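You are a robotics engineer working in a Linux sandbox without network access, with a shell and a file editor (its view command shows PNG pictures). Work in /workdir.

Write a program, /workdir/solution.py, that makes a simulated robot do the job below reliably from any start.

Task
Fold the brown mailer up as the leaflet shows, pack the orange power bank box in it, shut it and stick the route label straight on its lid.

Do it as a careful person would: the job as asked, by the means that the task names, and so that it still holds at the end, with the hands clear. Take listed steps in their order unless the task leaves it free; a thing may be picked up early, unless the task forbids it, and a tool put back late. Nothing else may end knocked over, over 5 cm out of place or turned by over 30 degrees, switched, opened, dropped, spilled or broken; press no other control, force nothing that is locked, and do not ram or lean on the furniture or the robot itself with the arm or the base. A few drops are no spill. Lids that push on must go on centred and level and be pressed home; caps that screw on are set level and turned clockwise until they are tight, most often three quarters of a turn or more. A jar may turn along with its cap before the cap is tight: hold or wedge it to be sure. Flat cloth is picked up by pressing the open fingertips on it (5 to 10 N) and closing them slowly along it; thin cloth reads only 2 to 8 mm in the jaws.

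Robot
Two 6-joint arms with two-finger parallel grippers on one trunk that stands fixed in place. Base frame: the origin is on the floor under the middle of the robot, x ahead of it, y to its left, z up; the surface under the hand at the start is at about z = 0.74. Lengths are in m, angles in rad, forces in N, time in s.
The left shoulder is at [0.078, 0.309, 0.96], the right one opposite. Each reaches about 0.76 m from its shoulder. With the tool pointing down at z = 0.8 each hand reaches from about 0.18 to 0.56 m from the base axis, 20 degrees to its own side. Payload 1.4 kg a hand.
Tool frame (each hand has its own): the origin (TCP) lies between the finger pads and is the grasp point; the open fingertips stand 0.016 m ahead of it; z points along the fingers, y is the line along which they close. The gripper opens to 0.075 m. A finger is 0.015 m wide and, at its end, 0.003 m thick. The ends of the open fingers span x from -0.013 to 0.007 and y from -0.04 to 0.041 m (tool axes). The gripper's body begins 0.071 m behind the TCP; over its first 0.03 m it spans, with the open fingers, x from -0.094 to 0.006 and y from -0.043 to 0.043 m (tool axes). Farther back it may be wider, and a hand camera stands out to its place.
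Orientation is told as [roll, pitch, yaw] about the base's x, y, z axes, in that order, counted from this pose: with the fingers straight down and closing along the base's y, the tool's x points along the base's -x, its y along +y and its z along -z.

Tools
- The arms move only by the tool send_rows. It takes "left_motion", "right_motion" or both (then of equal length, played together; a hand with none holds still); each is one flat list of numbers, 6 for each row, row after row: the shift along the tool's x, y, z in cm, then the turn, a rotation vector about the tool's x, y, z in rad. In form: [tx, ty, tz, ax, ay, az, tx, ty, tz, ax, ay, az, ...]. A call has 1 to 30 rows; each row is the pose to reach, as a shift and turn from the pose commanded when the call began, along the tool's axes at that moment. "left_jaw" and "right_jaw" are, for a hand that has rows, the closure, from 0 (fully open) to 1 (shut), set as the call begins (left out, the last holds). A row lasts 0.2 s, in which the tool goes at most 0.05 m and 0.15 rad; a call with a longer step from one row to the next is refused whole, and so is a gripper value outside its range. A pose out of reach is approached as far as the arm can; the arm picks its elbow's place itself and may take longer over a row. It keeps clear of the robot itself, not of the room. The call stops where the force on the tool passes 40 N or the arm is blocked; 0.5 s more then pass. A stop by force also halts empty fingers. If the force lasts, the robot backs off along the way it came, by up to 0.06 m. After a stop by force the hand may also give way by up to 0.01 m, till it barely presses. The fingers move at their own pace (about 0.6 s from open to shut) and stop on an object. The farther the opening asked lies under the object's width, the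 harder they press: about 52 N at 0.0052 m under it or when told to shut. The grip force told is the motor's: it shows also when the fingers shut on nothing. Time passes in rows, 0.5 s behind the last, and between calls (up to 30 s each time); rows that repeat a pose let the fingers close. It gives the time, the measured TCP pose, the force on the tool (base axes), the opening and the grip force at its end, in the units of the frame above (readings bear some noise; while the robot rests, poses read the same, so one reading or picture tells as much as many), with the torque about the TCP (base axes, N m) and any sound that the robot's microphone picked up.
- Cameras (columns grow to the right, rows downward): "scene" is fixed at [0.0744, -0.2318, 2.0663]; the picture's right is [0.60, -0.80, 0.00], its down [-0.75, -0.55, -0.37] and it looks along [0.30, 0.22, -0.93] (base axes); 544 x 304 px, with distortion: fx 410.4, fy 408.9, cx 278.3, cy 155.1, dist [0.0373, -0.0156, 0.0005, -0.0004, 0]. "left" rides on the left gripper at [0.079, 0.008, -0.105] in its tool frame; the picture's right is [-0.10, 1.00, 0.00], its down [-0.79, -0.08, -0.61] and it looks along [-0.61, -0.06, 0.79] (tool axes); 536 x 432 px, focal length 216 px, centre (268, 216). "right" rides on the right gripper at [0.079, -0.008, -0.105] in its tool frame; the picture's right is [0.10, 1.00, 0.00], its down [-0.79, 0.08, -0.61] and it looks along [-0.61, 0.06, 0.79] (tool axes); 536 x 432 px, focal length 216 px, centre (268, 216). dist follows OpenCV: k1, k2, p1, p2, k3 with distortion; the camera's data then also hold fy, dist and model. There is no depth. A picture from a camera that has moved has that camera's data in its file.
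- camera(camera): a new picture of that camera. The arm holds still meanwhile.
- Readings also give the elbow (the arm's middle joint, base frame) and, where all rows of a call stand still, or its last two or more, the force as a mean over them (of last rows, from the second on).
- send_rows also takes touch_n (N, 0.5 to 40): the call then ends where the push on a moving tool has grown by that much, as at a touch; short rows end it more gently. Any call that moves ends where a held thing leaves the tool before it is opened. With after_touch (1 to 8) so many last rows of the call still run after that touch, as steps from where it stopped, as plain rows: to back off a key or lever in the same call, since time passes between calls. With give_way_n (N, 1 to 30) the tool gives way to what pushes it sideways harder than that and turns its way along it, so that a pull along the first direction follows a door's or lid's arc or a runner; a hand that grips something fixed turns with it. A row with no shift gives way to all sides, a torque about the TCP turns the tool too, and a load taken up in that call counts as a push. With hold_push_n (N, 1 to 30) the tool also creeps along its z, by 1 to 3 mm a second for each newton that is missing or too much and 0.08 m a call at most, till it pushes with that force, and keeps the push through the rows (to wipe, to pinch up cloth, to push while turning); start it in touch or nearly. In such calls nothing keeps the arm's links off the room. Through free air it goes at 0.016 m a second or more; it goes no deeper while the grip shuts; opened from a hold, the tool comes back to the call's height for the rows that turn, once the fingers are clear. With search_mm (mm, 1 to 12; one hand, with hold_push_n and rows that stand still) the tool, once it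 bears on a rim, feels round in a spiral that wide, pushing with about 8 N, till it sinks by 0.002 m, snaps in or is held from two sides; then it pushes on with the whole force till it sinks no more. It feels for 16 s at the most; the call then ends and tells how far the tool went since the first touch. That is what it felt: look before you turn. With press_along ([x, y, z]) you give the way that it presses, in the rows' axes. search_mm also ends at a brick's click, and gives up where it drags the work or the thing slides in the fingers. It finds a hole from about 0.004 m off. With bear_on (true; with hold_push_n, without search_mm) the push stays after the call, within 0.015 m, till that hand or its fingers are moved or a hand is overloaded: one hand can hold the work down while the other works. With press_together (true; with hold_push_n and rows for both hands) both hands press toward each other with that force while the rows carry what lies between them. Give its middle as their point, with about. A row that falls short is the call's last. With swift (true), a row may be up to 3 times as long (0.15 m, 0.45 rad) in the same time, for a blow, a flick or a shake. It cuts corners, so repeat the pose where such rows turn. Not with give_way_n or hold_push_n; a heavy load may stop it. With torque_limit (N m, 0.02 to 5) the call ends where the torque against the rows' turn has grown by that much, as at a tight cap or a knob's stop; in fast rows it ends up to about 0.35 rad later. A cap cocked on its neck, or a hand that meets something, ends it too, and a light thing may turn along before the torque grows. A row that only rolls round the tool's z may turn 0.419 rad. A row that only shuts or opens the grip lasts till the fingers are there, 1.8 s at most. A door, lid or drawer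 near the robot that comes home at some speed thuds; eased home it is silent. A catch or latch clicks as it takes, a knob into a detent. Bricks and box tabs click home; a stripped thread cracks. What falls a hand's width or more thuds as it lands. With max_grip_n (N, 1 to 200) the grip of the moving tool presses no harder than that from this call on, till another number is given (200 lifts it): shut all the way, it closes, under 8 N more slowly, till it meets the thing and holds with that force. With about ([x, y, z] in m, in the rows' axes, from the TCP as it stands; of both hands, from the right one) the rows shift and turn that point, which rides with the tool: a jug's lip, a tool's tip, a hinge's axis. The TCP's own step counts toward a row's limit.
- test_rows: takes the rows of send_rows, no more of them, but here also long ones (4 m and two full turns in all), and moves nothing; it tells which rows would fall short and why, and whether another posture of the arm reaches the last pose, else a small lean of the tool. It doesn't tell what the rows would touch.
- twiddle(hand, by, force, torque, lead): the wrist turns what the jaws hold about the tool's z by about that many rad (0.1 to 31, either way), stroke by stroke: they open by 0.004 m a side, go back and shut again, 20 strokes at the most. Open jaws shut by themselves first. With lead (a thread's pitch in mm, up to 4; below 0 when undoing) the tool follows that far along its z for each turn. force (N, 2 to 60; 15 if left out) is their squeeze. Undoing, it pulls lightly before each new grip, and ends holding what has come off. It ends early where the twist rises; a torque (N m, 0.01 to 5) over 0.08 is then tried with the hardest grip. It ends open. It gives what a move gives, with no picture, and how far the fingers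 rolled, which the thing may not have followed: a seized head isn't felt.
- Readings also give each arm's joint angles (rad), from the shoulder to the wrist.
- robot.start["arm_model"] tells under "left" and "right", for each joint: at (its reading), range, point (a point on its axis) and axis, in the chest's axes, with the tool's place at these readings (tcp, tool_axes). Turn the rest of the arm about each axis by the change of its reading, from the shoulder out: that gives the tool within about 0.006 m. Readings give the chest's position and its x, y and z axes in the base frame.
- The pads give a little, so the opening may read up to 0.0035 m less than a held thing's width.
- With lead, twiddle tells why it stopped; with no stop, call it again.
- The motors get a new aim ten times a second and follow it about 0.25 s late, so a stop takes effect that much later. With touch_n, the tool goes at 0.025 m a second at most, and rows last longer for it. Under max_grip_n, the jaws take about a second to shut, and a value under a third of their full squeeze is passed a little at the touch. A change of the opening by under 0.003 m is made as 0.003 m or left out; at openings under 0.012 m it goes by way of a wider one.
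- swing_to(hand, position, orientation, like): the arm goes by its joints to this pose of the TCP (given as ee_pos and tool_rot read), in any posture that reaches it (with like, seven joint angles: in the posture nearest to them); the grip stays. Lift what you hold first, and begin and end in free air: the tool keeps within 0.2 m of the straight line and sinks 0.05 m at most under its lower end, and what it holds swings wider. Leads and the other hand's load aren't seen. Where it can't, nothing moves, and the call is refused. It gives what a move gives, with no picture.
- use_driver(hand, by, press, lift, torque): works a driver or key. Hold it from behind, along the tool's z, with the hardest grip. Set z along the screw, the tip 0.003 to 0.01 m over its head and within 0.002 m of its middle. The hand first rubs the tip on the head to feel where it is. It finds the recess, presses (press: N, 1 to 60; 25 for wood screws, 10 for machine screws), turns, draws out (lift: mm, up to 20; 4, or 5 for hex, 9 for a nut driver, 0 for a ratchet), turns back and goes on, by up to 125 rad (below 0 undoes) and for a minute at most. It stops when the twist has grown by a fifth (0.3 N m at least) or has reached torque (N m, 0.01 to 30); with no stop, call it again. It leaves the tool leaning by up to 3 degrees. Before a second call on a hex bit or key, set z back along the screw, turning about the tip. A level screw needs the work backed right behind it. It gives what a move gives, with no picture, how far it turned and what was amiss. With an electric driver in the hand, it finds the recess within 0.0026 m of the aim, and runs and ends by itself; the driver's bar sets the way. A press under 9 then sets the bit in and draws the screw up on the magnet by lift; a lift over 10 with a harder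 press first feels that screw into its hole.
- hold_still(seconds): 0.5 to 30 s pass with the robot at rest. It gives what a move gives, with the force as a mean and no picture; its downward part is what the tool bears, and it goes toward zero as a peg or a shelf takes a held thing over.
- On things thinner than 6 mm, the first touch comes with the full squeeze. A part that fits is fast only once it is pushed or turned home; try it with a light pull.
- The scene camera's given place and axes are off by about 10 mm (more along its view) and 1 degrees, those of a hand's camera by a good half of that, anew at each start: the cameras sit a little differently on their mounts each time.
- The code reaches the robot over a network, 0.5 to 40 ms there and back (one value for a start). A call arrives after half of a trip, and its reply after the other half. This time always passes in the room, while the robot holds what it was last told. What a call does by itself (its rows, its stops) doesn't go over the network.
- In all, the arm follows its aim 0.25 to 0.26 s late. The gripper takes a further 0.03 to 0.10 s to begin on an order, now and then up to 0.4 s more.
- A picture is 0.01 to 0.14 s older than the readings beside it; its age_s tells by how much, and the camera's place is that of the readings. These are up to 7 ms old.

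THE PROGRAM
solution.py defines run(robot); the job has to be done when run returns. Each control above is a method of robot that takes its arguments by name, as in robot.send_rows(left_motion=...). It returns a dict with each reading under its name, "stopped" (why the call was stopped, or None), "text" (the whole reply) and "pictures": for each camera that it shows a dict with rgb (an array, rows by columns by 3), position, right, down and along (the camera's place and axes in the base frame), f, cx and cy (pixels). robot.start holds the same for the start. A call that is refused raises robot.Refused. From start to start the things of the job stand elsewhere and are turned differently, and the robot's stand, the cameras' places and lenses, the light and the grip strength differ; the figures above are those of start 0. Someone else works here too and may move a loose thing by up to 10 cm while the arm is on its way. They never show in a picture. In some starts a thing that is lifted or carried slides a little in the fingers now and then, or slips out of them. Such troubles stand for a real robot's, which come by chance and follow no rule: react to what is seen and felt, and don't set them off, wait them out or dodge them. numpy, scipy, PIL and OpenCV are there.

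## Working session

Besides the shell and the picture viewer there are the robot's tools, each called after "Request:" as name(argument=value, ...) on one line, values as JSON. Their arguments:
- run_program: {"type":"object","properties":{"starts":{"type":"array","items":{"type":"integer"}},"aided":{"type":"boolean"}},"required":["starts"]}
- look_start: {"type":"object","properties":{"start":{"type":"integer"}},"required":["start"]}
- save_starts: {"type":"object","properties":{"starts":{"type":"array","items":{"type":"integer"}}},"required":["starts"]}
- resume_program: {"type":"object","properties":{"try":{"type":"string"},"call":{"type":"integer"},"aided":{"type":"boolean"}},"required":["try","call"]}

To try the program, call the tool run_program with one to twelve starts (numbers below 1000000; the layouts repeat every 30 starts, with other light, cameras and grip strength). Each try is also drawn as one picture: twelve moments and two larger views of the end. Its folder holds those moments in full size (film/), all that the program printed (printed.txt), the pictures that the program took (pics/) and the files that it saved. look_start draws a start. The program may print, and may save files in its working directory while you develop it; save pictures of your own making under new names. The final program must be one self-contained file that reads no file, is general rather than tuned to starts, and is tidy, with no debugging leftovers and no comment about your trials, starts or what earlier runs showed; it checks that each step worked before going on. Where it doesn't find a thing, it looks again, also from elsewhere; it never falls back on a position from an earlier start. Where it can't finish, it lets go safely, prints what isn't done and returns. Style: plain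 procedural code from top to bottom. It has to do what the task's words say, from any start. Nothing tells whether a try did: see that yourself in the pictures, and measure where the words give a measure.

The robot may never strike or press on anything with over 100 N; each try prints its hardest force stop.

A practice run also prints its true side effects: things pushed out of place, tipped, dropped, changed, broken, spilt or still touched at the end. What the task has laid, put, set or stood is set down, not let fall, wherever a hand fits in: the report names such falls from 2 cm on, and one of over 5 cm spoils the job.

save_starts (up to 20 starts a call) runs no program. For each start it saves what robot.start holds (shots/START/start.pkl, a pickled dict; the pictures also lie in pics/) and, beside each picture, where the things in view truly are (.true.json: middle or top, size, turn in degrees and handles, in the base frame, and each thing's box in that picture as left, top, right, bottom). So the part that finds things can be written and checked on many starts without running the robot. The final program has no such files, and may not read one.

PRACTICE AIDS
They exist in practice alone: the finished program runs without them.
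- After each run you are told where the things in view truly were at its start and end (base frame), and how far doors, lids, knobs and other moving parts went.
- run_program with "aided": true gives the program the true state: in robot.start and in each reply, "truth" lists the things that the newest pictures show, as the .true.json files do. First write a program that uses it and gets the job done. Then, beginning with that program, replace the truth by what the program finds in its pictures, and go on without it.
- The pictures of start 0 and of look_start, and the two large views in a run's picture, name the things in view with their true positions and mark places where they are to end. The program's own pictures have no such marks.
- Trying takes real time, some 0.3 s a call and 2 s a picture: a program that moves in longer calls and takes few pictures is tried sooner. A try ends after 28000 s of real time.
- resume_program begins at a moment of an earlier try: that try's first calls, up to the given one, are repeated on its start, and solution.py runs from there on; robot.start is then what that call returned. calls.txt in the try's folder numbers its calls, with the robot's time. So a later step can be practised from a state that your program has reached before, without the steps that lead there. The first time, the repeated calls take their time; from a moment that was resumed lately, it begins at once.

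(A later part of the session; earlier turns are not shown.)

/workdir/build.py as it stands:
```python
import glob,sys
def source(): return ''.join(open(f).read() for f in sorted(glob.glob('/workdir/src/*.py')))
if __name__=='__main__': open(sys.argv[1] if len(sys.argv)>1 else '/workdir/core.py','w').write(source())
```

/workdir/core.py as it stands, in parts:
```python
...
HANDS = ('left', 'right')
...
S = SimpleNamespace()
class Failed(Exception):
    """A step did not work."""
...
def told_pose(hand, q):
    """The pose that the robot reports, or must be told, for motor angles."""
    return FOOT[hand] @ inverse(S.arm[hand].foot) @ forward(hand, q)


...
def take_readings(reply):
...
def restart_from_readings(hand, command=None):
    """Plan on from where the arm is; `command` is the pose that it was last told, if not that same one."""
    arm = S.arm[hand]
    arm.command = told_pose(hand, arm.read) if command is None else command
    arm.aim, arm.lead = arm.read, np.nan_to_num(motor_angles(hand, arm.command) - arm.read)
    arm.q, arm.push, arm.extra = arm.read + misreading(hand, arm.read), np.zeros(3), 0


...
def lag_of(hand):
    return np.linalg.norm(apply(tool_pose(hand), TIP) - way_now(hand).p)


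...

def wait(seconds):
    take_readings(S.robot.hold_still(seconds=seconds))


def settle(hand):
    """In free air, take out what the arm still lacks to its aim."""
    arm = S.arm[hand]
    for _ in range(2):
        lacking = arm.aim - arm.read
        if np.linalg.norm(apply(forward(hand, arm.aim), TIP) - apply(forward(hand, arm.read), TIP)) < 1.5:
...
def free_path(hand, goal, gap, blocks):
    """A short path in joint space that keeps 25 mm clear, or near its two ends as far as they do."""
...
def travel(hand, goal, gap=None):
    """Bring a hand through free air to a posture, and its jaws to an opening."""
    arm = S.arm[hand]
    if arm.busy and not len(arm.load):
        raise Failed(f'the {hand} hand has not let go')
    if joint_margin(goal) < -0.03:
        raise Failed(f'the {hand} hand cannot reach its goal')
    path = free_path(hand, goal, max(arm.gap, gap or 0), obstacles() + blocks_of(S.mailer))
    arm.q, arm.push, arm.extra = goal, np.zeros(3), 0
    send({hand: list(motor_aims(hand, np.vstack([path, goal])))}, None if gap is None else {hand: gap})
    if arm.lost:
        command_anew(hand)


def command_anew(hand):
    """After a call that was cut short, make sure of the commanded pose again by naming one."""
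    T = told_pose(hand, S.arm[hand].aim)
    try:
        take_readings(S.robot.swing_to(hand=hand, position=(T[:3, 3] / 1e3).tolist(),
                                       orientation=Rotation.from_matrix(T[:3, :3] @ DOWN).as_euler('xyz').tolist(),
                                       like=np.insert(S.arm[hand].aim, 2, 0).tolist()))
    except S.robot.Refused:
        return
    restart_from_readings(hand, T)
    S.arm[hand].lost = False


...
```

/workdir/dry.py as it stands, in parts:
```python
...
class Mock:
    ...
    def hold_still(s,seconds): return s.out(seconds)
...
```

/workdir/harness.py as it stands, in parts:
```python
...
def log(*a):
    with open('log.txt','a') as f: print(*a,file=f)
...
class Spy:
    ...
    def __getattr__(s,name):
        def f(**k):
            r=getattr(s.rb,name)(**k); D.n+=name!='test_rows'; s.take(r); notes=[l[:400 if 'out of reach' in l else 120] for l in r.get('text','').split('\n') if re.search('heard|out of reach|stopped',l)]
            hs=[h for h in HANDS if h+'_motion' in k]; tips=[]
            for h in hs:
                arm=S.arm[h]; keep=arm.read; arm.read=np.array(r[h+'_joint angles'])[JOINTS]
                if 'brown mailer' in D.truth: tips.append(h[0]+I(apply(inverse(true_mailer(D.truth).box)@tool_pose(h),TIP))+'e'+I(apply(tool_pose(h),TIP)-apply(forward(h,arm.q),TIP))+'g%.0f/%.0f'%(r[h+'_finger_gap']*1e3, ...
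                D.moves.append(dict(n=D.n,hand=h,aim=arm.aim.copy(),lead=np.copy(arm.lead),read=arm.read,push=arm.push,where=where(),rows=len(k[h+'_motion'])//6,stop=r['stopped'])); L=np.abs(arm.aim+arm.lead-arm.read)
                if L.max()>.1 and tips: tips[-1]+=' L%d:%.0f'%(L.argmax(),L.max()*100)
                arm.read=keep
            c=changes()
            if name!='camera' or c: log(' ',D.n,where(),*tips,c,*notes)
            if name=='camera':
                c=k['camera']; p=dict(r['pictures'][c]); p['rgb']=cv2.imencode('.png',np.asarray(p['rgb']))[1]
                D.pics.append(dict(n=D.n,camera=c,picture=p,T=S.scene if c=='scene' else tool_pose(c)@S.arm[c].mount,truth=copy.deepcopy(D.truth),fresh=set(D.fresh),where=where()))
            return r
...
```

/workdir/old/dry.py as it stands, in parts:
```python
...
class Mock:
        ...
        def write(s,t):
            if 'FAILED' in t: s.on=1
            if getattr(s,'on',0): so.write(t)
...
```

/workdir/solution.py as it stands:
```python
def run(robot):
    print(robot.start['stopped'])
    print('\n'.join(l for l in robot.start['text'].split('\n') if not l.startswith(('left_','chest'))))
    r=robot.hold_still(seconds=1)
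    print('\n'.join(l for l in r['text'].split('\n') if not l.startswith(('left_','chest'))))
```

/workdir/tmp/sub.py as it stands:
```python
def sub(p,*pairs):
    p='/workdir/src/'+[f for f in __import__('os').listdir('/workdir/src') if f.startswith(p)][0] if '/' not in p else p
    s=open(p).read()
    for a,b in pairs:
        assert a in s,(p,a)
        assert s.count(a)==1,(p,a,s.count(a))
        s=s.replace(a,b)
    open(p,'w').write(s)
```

```bash
cd /workdir && PYTHONPATH=tmp python - <<'E'
from sub import sub
sub('c_',('''def wait(seconds):
    take_readings(S.robot.hold_still(seconds=seconds))
''','''def wait(seconds):
    reply = S.robot.hold_still(seconds=seconds)
    take_readings(reply)
    if reply['stopped']:
        for hand in HANDS:
            restart_from_readings(hand)
            S.arm[hand].lost = True
        raise Failed(reply['stopped'])
'''),
('''    path = free_path(hand, goal, max(arm.gap''','''    if lag_of(hand) > 25:
        restart_from_readings(hand)
        command_anew(hand)
    path = free_path(hand, goal, max(arm.gap'''),
('''    if arm.lost:
        command_anew(hand)
''','''    if arm.lost or lag_of(hand) > 25:
        command_anew(hand)
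'''),
('''    """After a call that was cut short, make sure of the commanded pose again by naming one."""
    T = told_pose(hand, S.arm[hand].aim)
''','''    """Make sure of the commanded pose by naming one. A stop changes it, and one between two calls goes untold."""
    T, S.arm[hand].lost = told_pose(hand, S.arm[hand].aim), True
'''))
s=open('harness.py').read()
s=s.replace("'heard|out of reach|stopped'","'heard|out of reach|stopped|leant'").replace("if name!='camera' or c:","if name!='camera' or c or notes:")
open('harness.py','w').write(s)
E
python build.py; grep -n "hold_still\|wait(" src/*.py | cut -c1-90; python - <<'E'
import re,glob,numpy as np
L=[]
for f in glob.glob('/workdir/runs/10[056]*/log.txt'):
    if 'start101' in f: continue
    prev={}
    for l in open(f):
        for h,e in re.findall(r' ([lr])\([^)]*\)e\(([^)]*)\)',l):
            e=np.linalg.norm([float(x) for x in e.split(',')])
            if 'travel' in l.split()[1]: L.append((max(e,0),prev.get(h,0),f[14:-8],l.split()[0],l.split()[1][-50:]))
            prev[h]=e
a=np.array([x[:2] for x in L]); print(len(a),np.percentile(a,[50,90,99,100],axis=0).round())
for x in L:
    if max(x[:2])>25 and 'calib' not in x[4] and int(x[3])>80: print(np.round(x[:2]),*x[2:])
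E
```

```text
src/c_motion.py:188:def wait(seconds):
src/c_motion.py:189:    reply = S.robot.hold_still(seconds=seconds)
src/f_calibrate.py:116:    wait(0.5)
src/g_observe.py:160:    wait(0.5)
src/h_carry.py:209:        wait(max(1, 7 - len(boxes) / 3))
src/i_walls.py:25:    wait(5)
src/i_walls.py:46:    wait(9)
src/i_walls.py:119:    wait(7)
src/i_walls.py:137:        wait(2)
src/j_sides.py:71:    wait(5)
src/j_sides.py:90:        wait(8)
src/j_sides.py:126:    wait(2)
src/j_sides.py:193:    wait(1)
src/j_sides.py:196:        wait(1)
src/j_sides.py:202:            wait(1)
src/j_sides.py:238:    wait(6)
src/j_sides.py:240:    wait(0.5)
src/j_sides.py:264:    wait(1)
src/l_lid.py:119:    wait(7)
src/l_lid.py:129:    wait(8)
src/l_lid.py:201:    wait(8)
src/m_label.py:133:    wait(0.5)
2237 [[  2.   2.]
 [  7.   7.]
 [184. 184.]
 [473. 473.]]
[29.  4.] 100_start144 148 fold_walls:2845>with_both_hands>park>travel
[ 3. 29.] 100_start144 149 fold_walls:2845>with_both_hands>park>travel
[51.  5.] 100_start144 467 hut:2856>fold_wing>hold_tuck>approach>reach>travel
[ 1. 51.] 100_start144 468 hut:2856>fold_wing>hold_tuck>approach>reach>travel
[47.  4.] 100_start144 583 bel_lid:2861>rub_label>park_free_hands>park>travel
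[ 2. 47.] 100_start144 584 bel_lid:2861>rub_label>park_free_hands>park>travel
[107.   1.] 100_start149 251 fold_sides:2850>fold_ear>approach>reach>travel
[  4. 107.] 100_start149 252 fold_sides:2850>fold_ear>approach>reach>travel
[82.  3.] 100_start149 445 hut:2856>fold_wing>hold_tuck>approach>reach>travel
[ 1. 82.] 100_start149 446 hut:2856>fold_wing>hold_tuck>approach>reach>travel
[179.   4.] 106_start90017 193 8>carry_by_front>gather>land>approach>reach>travel
[  2. 179.] 106_start90017 194 8>carry_by_front>gather>land>approach>reach>travel
[120.   0.] 106_start90017 562 and_shut:2949>shut_lid>reach>make_room>park>travel
[  1. 120.] 106_start90017 563 and_shut:2949>shut_lid>reach>make_room>park>travel
[119.   0.] 105_start138 543 and_shut:2914>shut_lid>reach>make_room>park>travel
[  1. 119.] 105_start138 544 and_shut:2914>shut_lid>reach>make_room>park>travel
[104.   4.] 106_start170 461 pack_and_shut:2949>pack_bank>approach>reach>travel
[  6. 104.] 106_start170 462 pack_and_shut:2949>pack_bank>approach>reach>travel
[37.  1.] 106_start170 570 abel_lid:2953>lay_label>aim_label>see_label>travel
[ 4. 37.] 106_start170 571 abel_lid:2953>lay_label>aim_label>see_label>travel
[100.   4.] 100_start148 91 _walls:2845>pinch_front>land>approach>reach>travel
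[  2. 100.] 100_start148 92 _walls:2845>pinch_front>land>approach>reach>travel
[175.   6.] 100_start148 476 pack_and_shut:2856>pack_bank>approach>reach>travel
[  9. 175.] 100_start148 477 pack_and_shut:2856>pack_bank>approach>reach>travel
[45.  1.] 100_start148 582 abel_lid:2860>lay_label>aim_label>see_label>travel
[ 2. 45.] 100_start148 583 abel_lid:2860>lay_label>aim_label>see_label>travel
[57.  4.] 106_start155 627 pack_and_shut:2949>fold_wing>hold_tuck>park>travel
[ 2. 57.] 106_start155 628 pack_and_shut:2949>fold_wing>hold_tuck>park>travel
[37.  1.] 106_start155 694 abel_lid:2953>lay_label>aim_label>see_label>travel
[ 2. 37.] 106_start155 695 abel_lid:2953>lay_label>aim_label>see_label>travel
[231.   2.] 105_start500009 279 des:2908>fold_ear>hold>seize>approach>reach>travel
[  3. 231.] 105_start500009 280 des:2908>fold_ear>hold>seize>approach>reach>travel
[166.   2.] 105_start500009 368 ld>seize_side>approach>reach>make_room>park>travel
[  1. 166.] 105_start500009 369 ld>seize_side>approach>reach>make_room>park>travel
[159.   5.] 105_start500009 467 pack_and_shut:2914>pack_bank>approach>reach>travel
[  6. 159.] 105_start500009 468 pack_and_shut:2914>pack_bank>approach>reach>travel
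[56.  5.] 105_start500009 479 hut:2914>fold_wing>hold_tuck>approach>reach>travel
[ 2. 56.] 105_start500009 480 hut:2914>fold_wing>hold_tuck>approach>reach>travel
[242.   1.] 105_start500009 535 and_shut:2914>shut_lid>reach>make_room>park>travel
[  2. 242.] 105_start500009 536 and_shut:2914>shut_lid>reach>make_room>park>travel
[75.  2.] 105_start500009 538 pack_and_shut:2914>shut_lid>approach>reach>travel
[ 2. 75.] 105_start500009 539 pack_and_shut:2914>shut_lid>approach>reach>travel
[42.  2.] 105_start500009 580 abel_lid:2918>lay_label>aim_label>see_label>travel
[ 2. 42.] 105_start500009 581 abel_lid:2918>lay_label>aim_label>see_label>travel
[112.   0.] 105_start103 137 fold_walls:2902>take_stock>find>travel
[  2. 112.] 105_start103 138 fold_walls:2902>take_stock>find>travel
[68.  2.] 105_start103 140 s:2902>take_stock>find>park_free_hands>park>travel
[ 1. 68.] 105_start103 141 s:2902>take_stock>find>park_free_hands>park>travel
[112.   2.] 105_start103 232 fold_walls:2902>take_stock>find>travel
[  1. 112.] 105_start103 233 fold_walls:2902>take_stock>find>travel
[69.  1.] 105_start103 235 s:2902>take_stock>find>park_free_hands>park>travel
[ 0. 69.] 105_start103 236 s:2902>take_stock>find>park_free_hands>park>travel
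[121.   2.] 105_start163 494 and_shut:2914>shut_lid>reach>make_room>park>travel
[  1. 121.] 105_start163 495 and_shut:2914>shut_lid>reach>make_room>park>travel
[63.  5.] 106_start500010 519 pack_and_shut:2949>fold_wing>hold_tuck>park>travel
[ 1. 63.] 106_start500010 520 pack_and_shut:2949>fold_wing>hold_tuck>park>travel
[149.   6.] 106_start500010 575 label_lid:2953>take_label>travel
[  2. 149.] 106_start500010 576 label_lid:2953>take_label>travel
[89.  2.] 100_start145 404 ides:2850>take_stock>observe>take_best_view>travel
[ 2. 89.] 100_start145 405 ides:2850>take_stock>observe>take_best_view>travel
[91.  1.] 100_start145 511 ides:2850>take_stock>observe>take_best_view>travel
[ 3. 91.] 100_start145 512 ides:2850>take_stock>observe>take_best_view>travel
[93.  4.] 100_start145 561 ides:2850>take_stock>observe>take_best_view>travel
[ 2. 93.] 100_start145 562 ides:2850>take_stock>observe>take_best_view>travel
[42.  1.] 100_start145 569 es:2850>roll_side>hold>seize>approach>reach>travel
[ 0. 42.] 100_start145 570 es:2850>roll_side>hold>seize>approach>reach>travel
[94.  2.] 100_start145 611 ides:2850>take_stock>observe>take_best_view>travel
[ 0. 94.] 100_start145 612 ides:2850>take_stock>observe>take_best_view>travel
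[41.  2.] 100_start145 620 des:2850>fold_ear>hold>seize>approach>reach>travel
[ 2. 41.] 100_start145 621 des:2850>fold_ear>hold>seize>approach>reach>travel
[212.   4.] 106_start182 488 pack_and_shut:2949>pack_bank>approach>reach>travel
[  6. 212.] 106_start182 489 pack_and_shut:2949>pack_bank>approach>reach>travel
[55.  3.] 106_start182 527 pack_and_shut:2949>fold_wing>hold_tuck>park>travel
[ 6. 55.] 106_start182 528 pack_and_shut:2949>fold_wing>hold_tuck>park>travel
[133.   1.] 106_start182 556 and_shut:2949>shut_lid>reach>make_room>park>travel
[  1. 133.] 106_start182 557 and_shut:2949>shut_lid>reach>make_room>park>travel
[43.  4.] 106_start182 615 bel_lid:2954>rub_label>park_free_hands>park>travel
[ 2. 43.] 106_start182 616 bel_lid:2954>rub_label>park_free_hands>park>travel
[60.  2.] 105_start186 538 label_lid:2918>lay_label>aim_label>reach>travel
[ 3. 60.] 105_start186 539 label_lid:2918>lay_label>aim_label>reach>travel
[347.   1.] 105_start108 522 pack_and_shut:2914>fold_wing>hold_tuck>park>travel
[  2. 347.] 105_start108 523 pack_and_shut:2914>fold_wing>hold_tuck>park>travel
[103.   2.] 105_start108 579 label_lid:2918>take_label>travel
[  6. 103.] 105_start108 580 label_lid:2918>take_label>travel
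[51.  1.] 105_start108 610 bel_lid:2919>rub_label>park_free_hands>park>travel
[ 2. 51.] 105_start108 611 bel_lid:2919>rub_label>park_free_hands>park>travel
[71.  4.] 105_start108 623 with_both_hands:1604>park>travel
[ 3. 71.] 105_start108 624 with_both_hands:1604>park>travel
[47.  5.] 105_start145 539 hut:2914>fold_wing>hold_tuck>approach>reach>travel
[ 1. 47.] 105_start145 540 hut:2914>fold_wing>hold_tuck>approach>reach>travel
[48.  4.] 105_start145 651 bel_lid:2919>rub_label>park_free_hands>park>travel
[ 1. 48.] 105_start145 652 bel_lid:2919>rub_label>park_free_hands>park>travel
[107.   2.] 106_start147 263 fold_sides:2943>fold_ear>approach>reach>travel
[  3. 107.] 106_start147 264 fold_sides:2943>fold_ear>approach>reach>travel
[205.   2.] 106_start147 451 pack_and_shut:2949>pack_bank>approach>reach>travel
[  7. 205.] 106_start147 452 pack_and_shut:2949>pack_bank>approach>reach>travel
[61.  2.] 106_start147 463 hut:2949>fold_wing>hold_tuck>approach>reach>travel
[ 5. 61.] 106_start147 464 hut:2949>fold_wing>hold_tuck>approach>reach>travel
[136.   2.] 106_start147 519 and_shut:2949>shut_lid>reach>make_room>park>travel
[  1. 136.] 106_start147 520 and_shut:2949>shut_lid>reach>make_room>park>travel
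[75.  2.] 106_start147 557 53>lay_label>aim_label>reach>make_room>park>travel
[ 2. 75.] 106_start147 558 53>lay_label>aim_label>reach>make_room>park>travel
[180.   4.] 100_start146 446 pack_and_shut:2856>pack_bank>approach>reach>travel
[  8. 180.] 100_start146 447 pack_and_shut:2856>pack_bank>approach>reach>travel
[25.  1.] 100_start146 552 label_lid:2860>lay_label>aim_label>reach>travel
[ 7. 25.] 100_start146 553 label_lid:2860>lay_label>aim_label>reach>travel
[45.  1.] 100_start146 572 bel_lid:2861>rub_label>park_free_hands>park>travel
[ 3. 45.] 100_start146 573 bel_lid:2861>rub_label>park_free_hands>park>travel
[26.  3.] 100_start139 565 bel_lid:2861>rub_label>park_free_hands>park>travel
[ 0. 26.] 100_start139 566 bel_lid:2861>rub_label>park_free_hands>park>travel
```

```bash
cd /workdir && python build.py && python build.py solution.py && wc -l solution.py && cat tmp/dryall.sh && cat tmp/stub_full.py
```

```text
2988 solution.py
cd /workdir; python build.py
L=${@:-$(seq 0 29)}
printf '%s\n' $L | xargs -P2 -I{} sh -c 'timeout 300 python dry.py {} 2>&1 | grep -v Done | tail -5 > tmp/dry/{}.txt'
for n in $L; do cat tmp/dry/$n.txt; done | cut -c1-170
import sys
sys.path.insert(0,'/workdir')
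import harness
def run(robot): harness.main(robot)
```

```bash
cd /workdir && timeout 560 bash tmp/dryall.sh 3 17 2>&1 | tail -40
```

```text
  ! 295 label_lid:2962>take_label>move right trunk 70 hands 308 things -38
313 The label lies 0 mm and 0 degrees off its place.
3 cabyfr(410,60,0) cabyfr(410,60,-85) cabysi(410,200,-92) cabysi(485,170,-82) low: ['7'] t=670 calls=318 cpu=111 mb=351
  ! 304 label_lid:2962>take_label>move right trunk 143 hands 455 things -29
322 The label lies 0 mm and 0 degrees off its place.
17 cabyfr(430,60,0) cabyfr(430,20,-85) cabysi(450,200,-92) cabysi(445,110,-82) low: [] t=728 calls=327 cpu=48 mb=352
```

```bash
cd /workdir && python build.py solution.py && head -30 solution.py && ls shots | sort -n | tr '\n' ' ' && cat src/n_run.py
```

```text
"""Fold the mailer, pack the power bank in it, shut it and stick the label on its lid.

Lengths are in mm and forces in N. Joint angles are in rad, all other angles in degrees.
"""
import collections
import functools
import itertools
import re
from types import SimpleNamespace

import cv2
import numpy as np
from scipy.ndimage import map_coordinates
from scipy.optimize import least_squares
from scipy.sparse import csr_matrix
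from scipy.sparse.csgraph import dijkstra
from scipy.spatial.transform import Rotation

HANDS = ('left', 'right')
OTHER = {'left': 'right', 'right': 'left'}
TABLE = 740.0
X, Y, Z = np.eye(3)

# What the program knows about the robot and the room; run() fills it in.
S = SimpleNamespace()


class Failed(Exception):
    """A step did not work."""

0 1 2 3 4 5 6 7 8 9 10 11 12 13 14 15 16 17 18 19 20 21 22 23 24 25 26 27 28 29 100 101 102 103 104 105 106 107 108 109 150 151 152 153 154 155 156 157 158 159 160 161 162 163 164 165 166 167 168 169 170 171 172 173 174 175 176 177 178 179 180 181 182 183 184 185 186 187 188 189 190 191 192 193 194 195 196 197 198 199 90011 90012 90013 90014 90015 90016 90017 90018 90019 90020 500001 500002 500003 500004 500005 500006 500007 500008 500009 500010 # ---------------------------------------------------------------- the job

def measure_up():
    for _ in range(3):
        try:
            return calibrate()
        except Failed as reason:
            print('Measuring up went wrong:', reason)
    raise Failed('the arms could not be calibrated')


def until(done, work, most, what):
    """Work on one stage of the job, a step at a time, till it is seen to be done."""
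    S.last_step = S.failed_step = None
    for _ in range(most):
        if done():
            return
        work()
    if not done():
        raise Failed(what)


def fold_walls():
    until(bank_is_clear, lambda: attempt(park_bank), 5, 'the power bank box is in the way')
    until(lambda: S.mailer.folds['back'] > 86, work_on_walls, 34, 'the front and back walls are not up')


def fold_sides():
    for mark in '-+':
        until(lambda: 'inner' + mark in S.fixed, lambda: work_on_side(mark), 20, 'a side wall is not rolled in')
        if S.arm['right'].busy:
            attempt(let_go, 'right', 30, 55)


def pack_and_shut():
    until(lambda: 'lid' in S.fixed, work_on_lid, 16, 'the mailer is not packed and shut')


def label_lid():
    until(lambda: S.labelled, lambda: attempt(lay_label if S.label_taken else take_label), 8, 'the label is not on the lid')
    until(lambda: S.label_off, lambda: attempt(rub_label), 2, 'the label is not seen to be stuck on the lid')
    print('The label lies %.0f mm and %.0f degrees off its place.' % S.label_off)
    if S.label_off[0] > 12 or S.label_off[1] > 6:
        raise Failed('the label is not straight in its place')


def do_job():
    fold_walls()
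    fold_sides()
    pack_and_shut()
    label_lid()


def run(robot):
    wake_up(robot)
    S.packed = S.label_taken = S.labelled = S.label_off = False
    try:
        measure_up()
        do_job()
        print('Done.')
    except Failed as reason:
        print('Not done:', reason)
    if S.label_taken:
        attempt(put_label_back)
    with_both_hands(back_off)
    with_both_hands(park)
```

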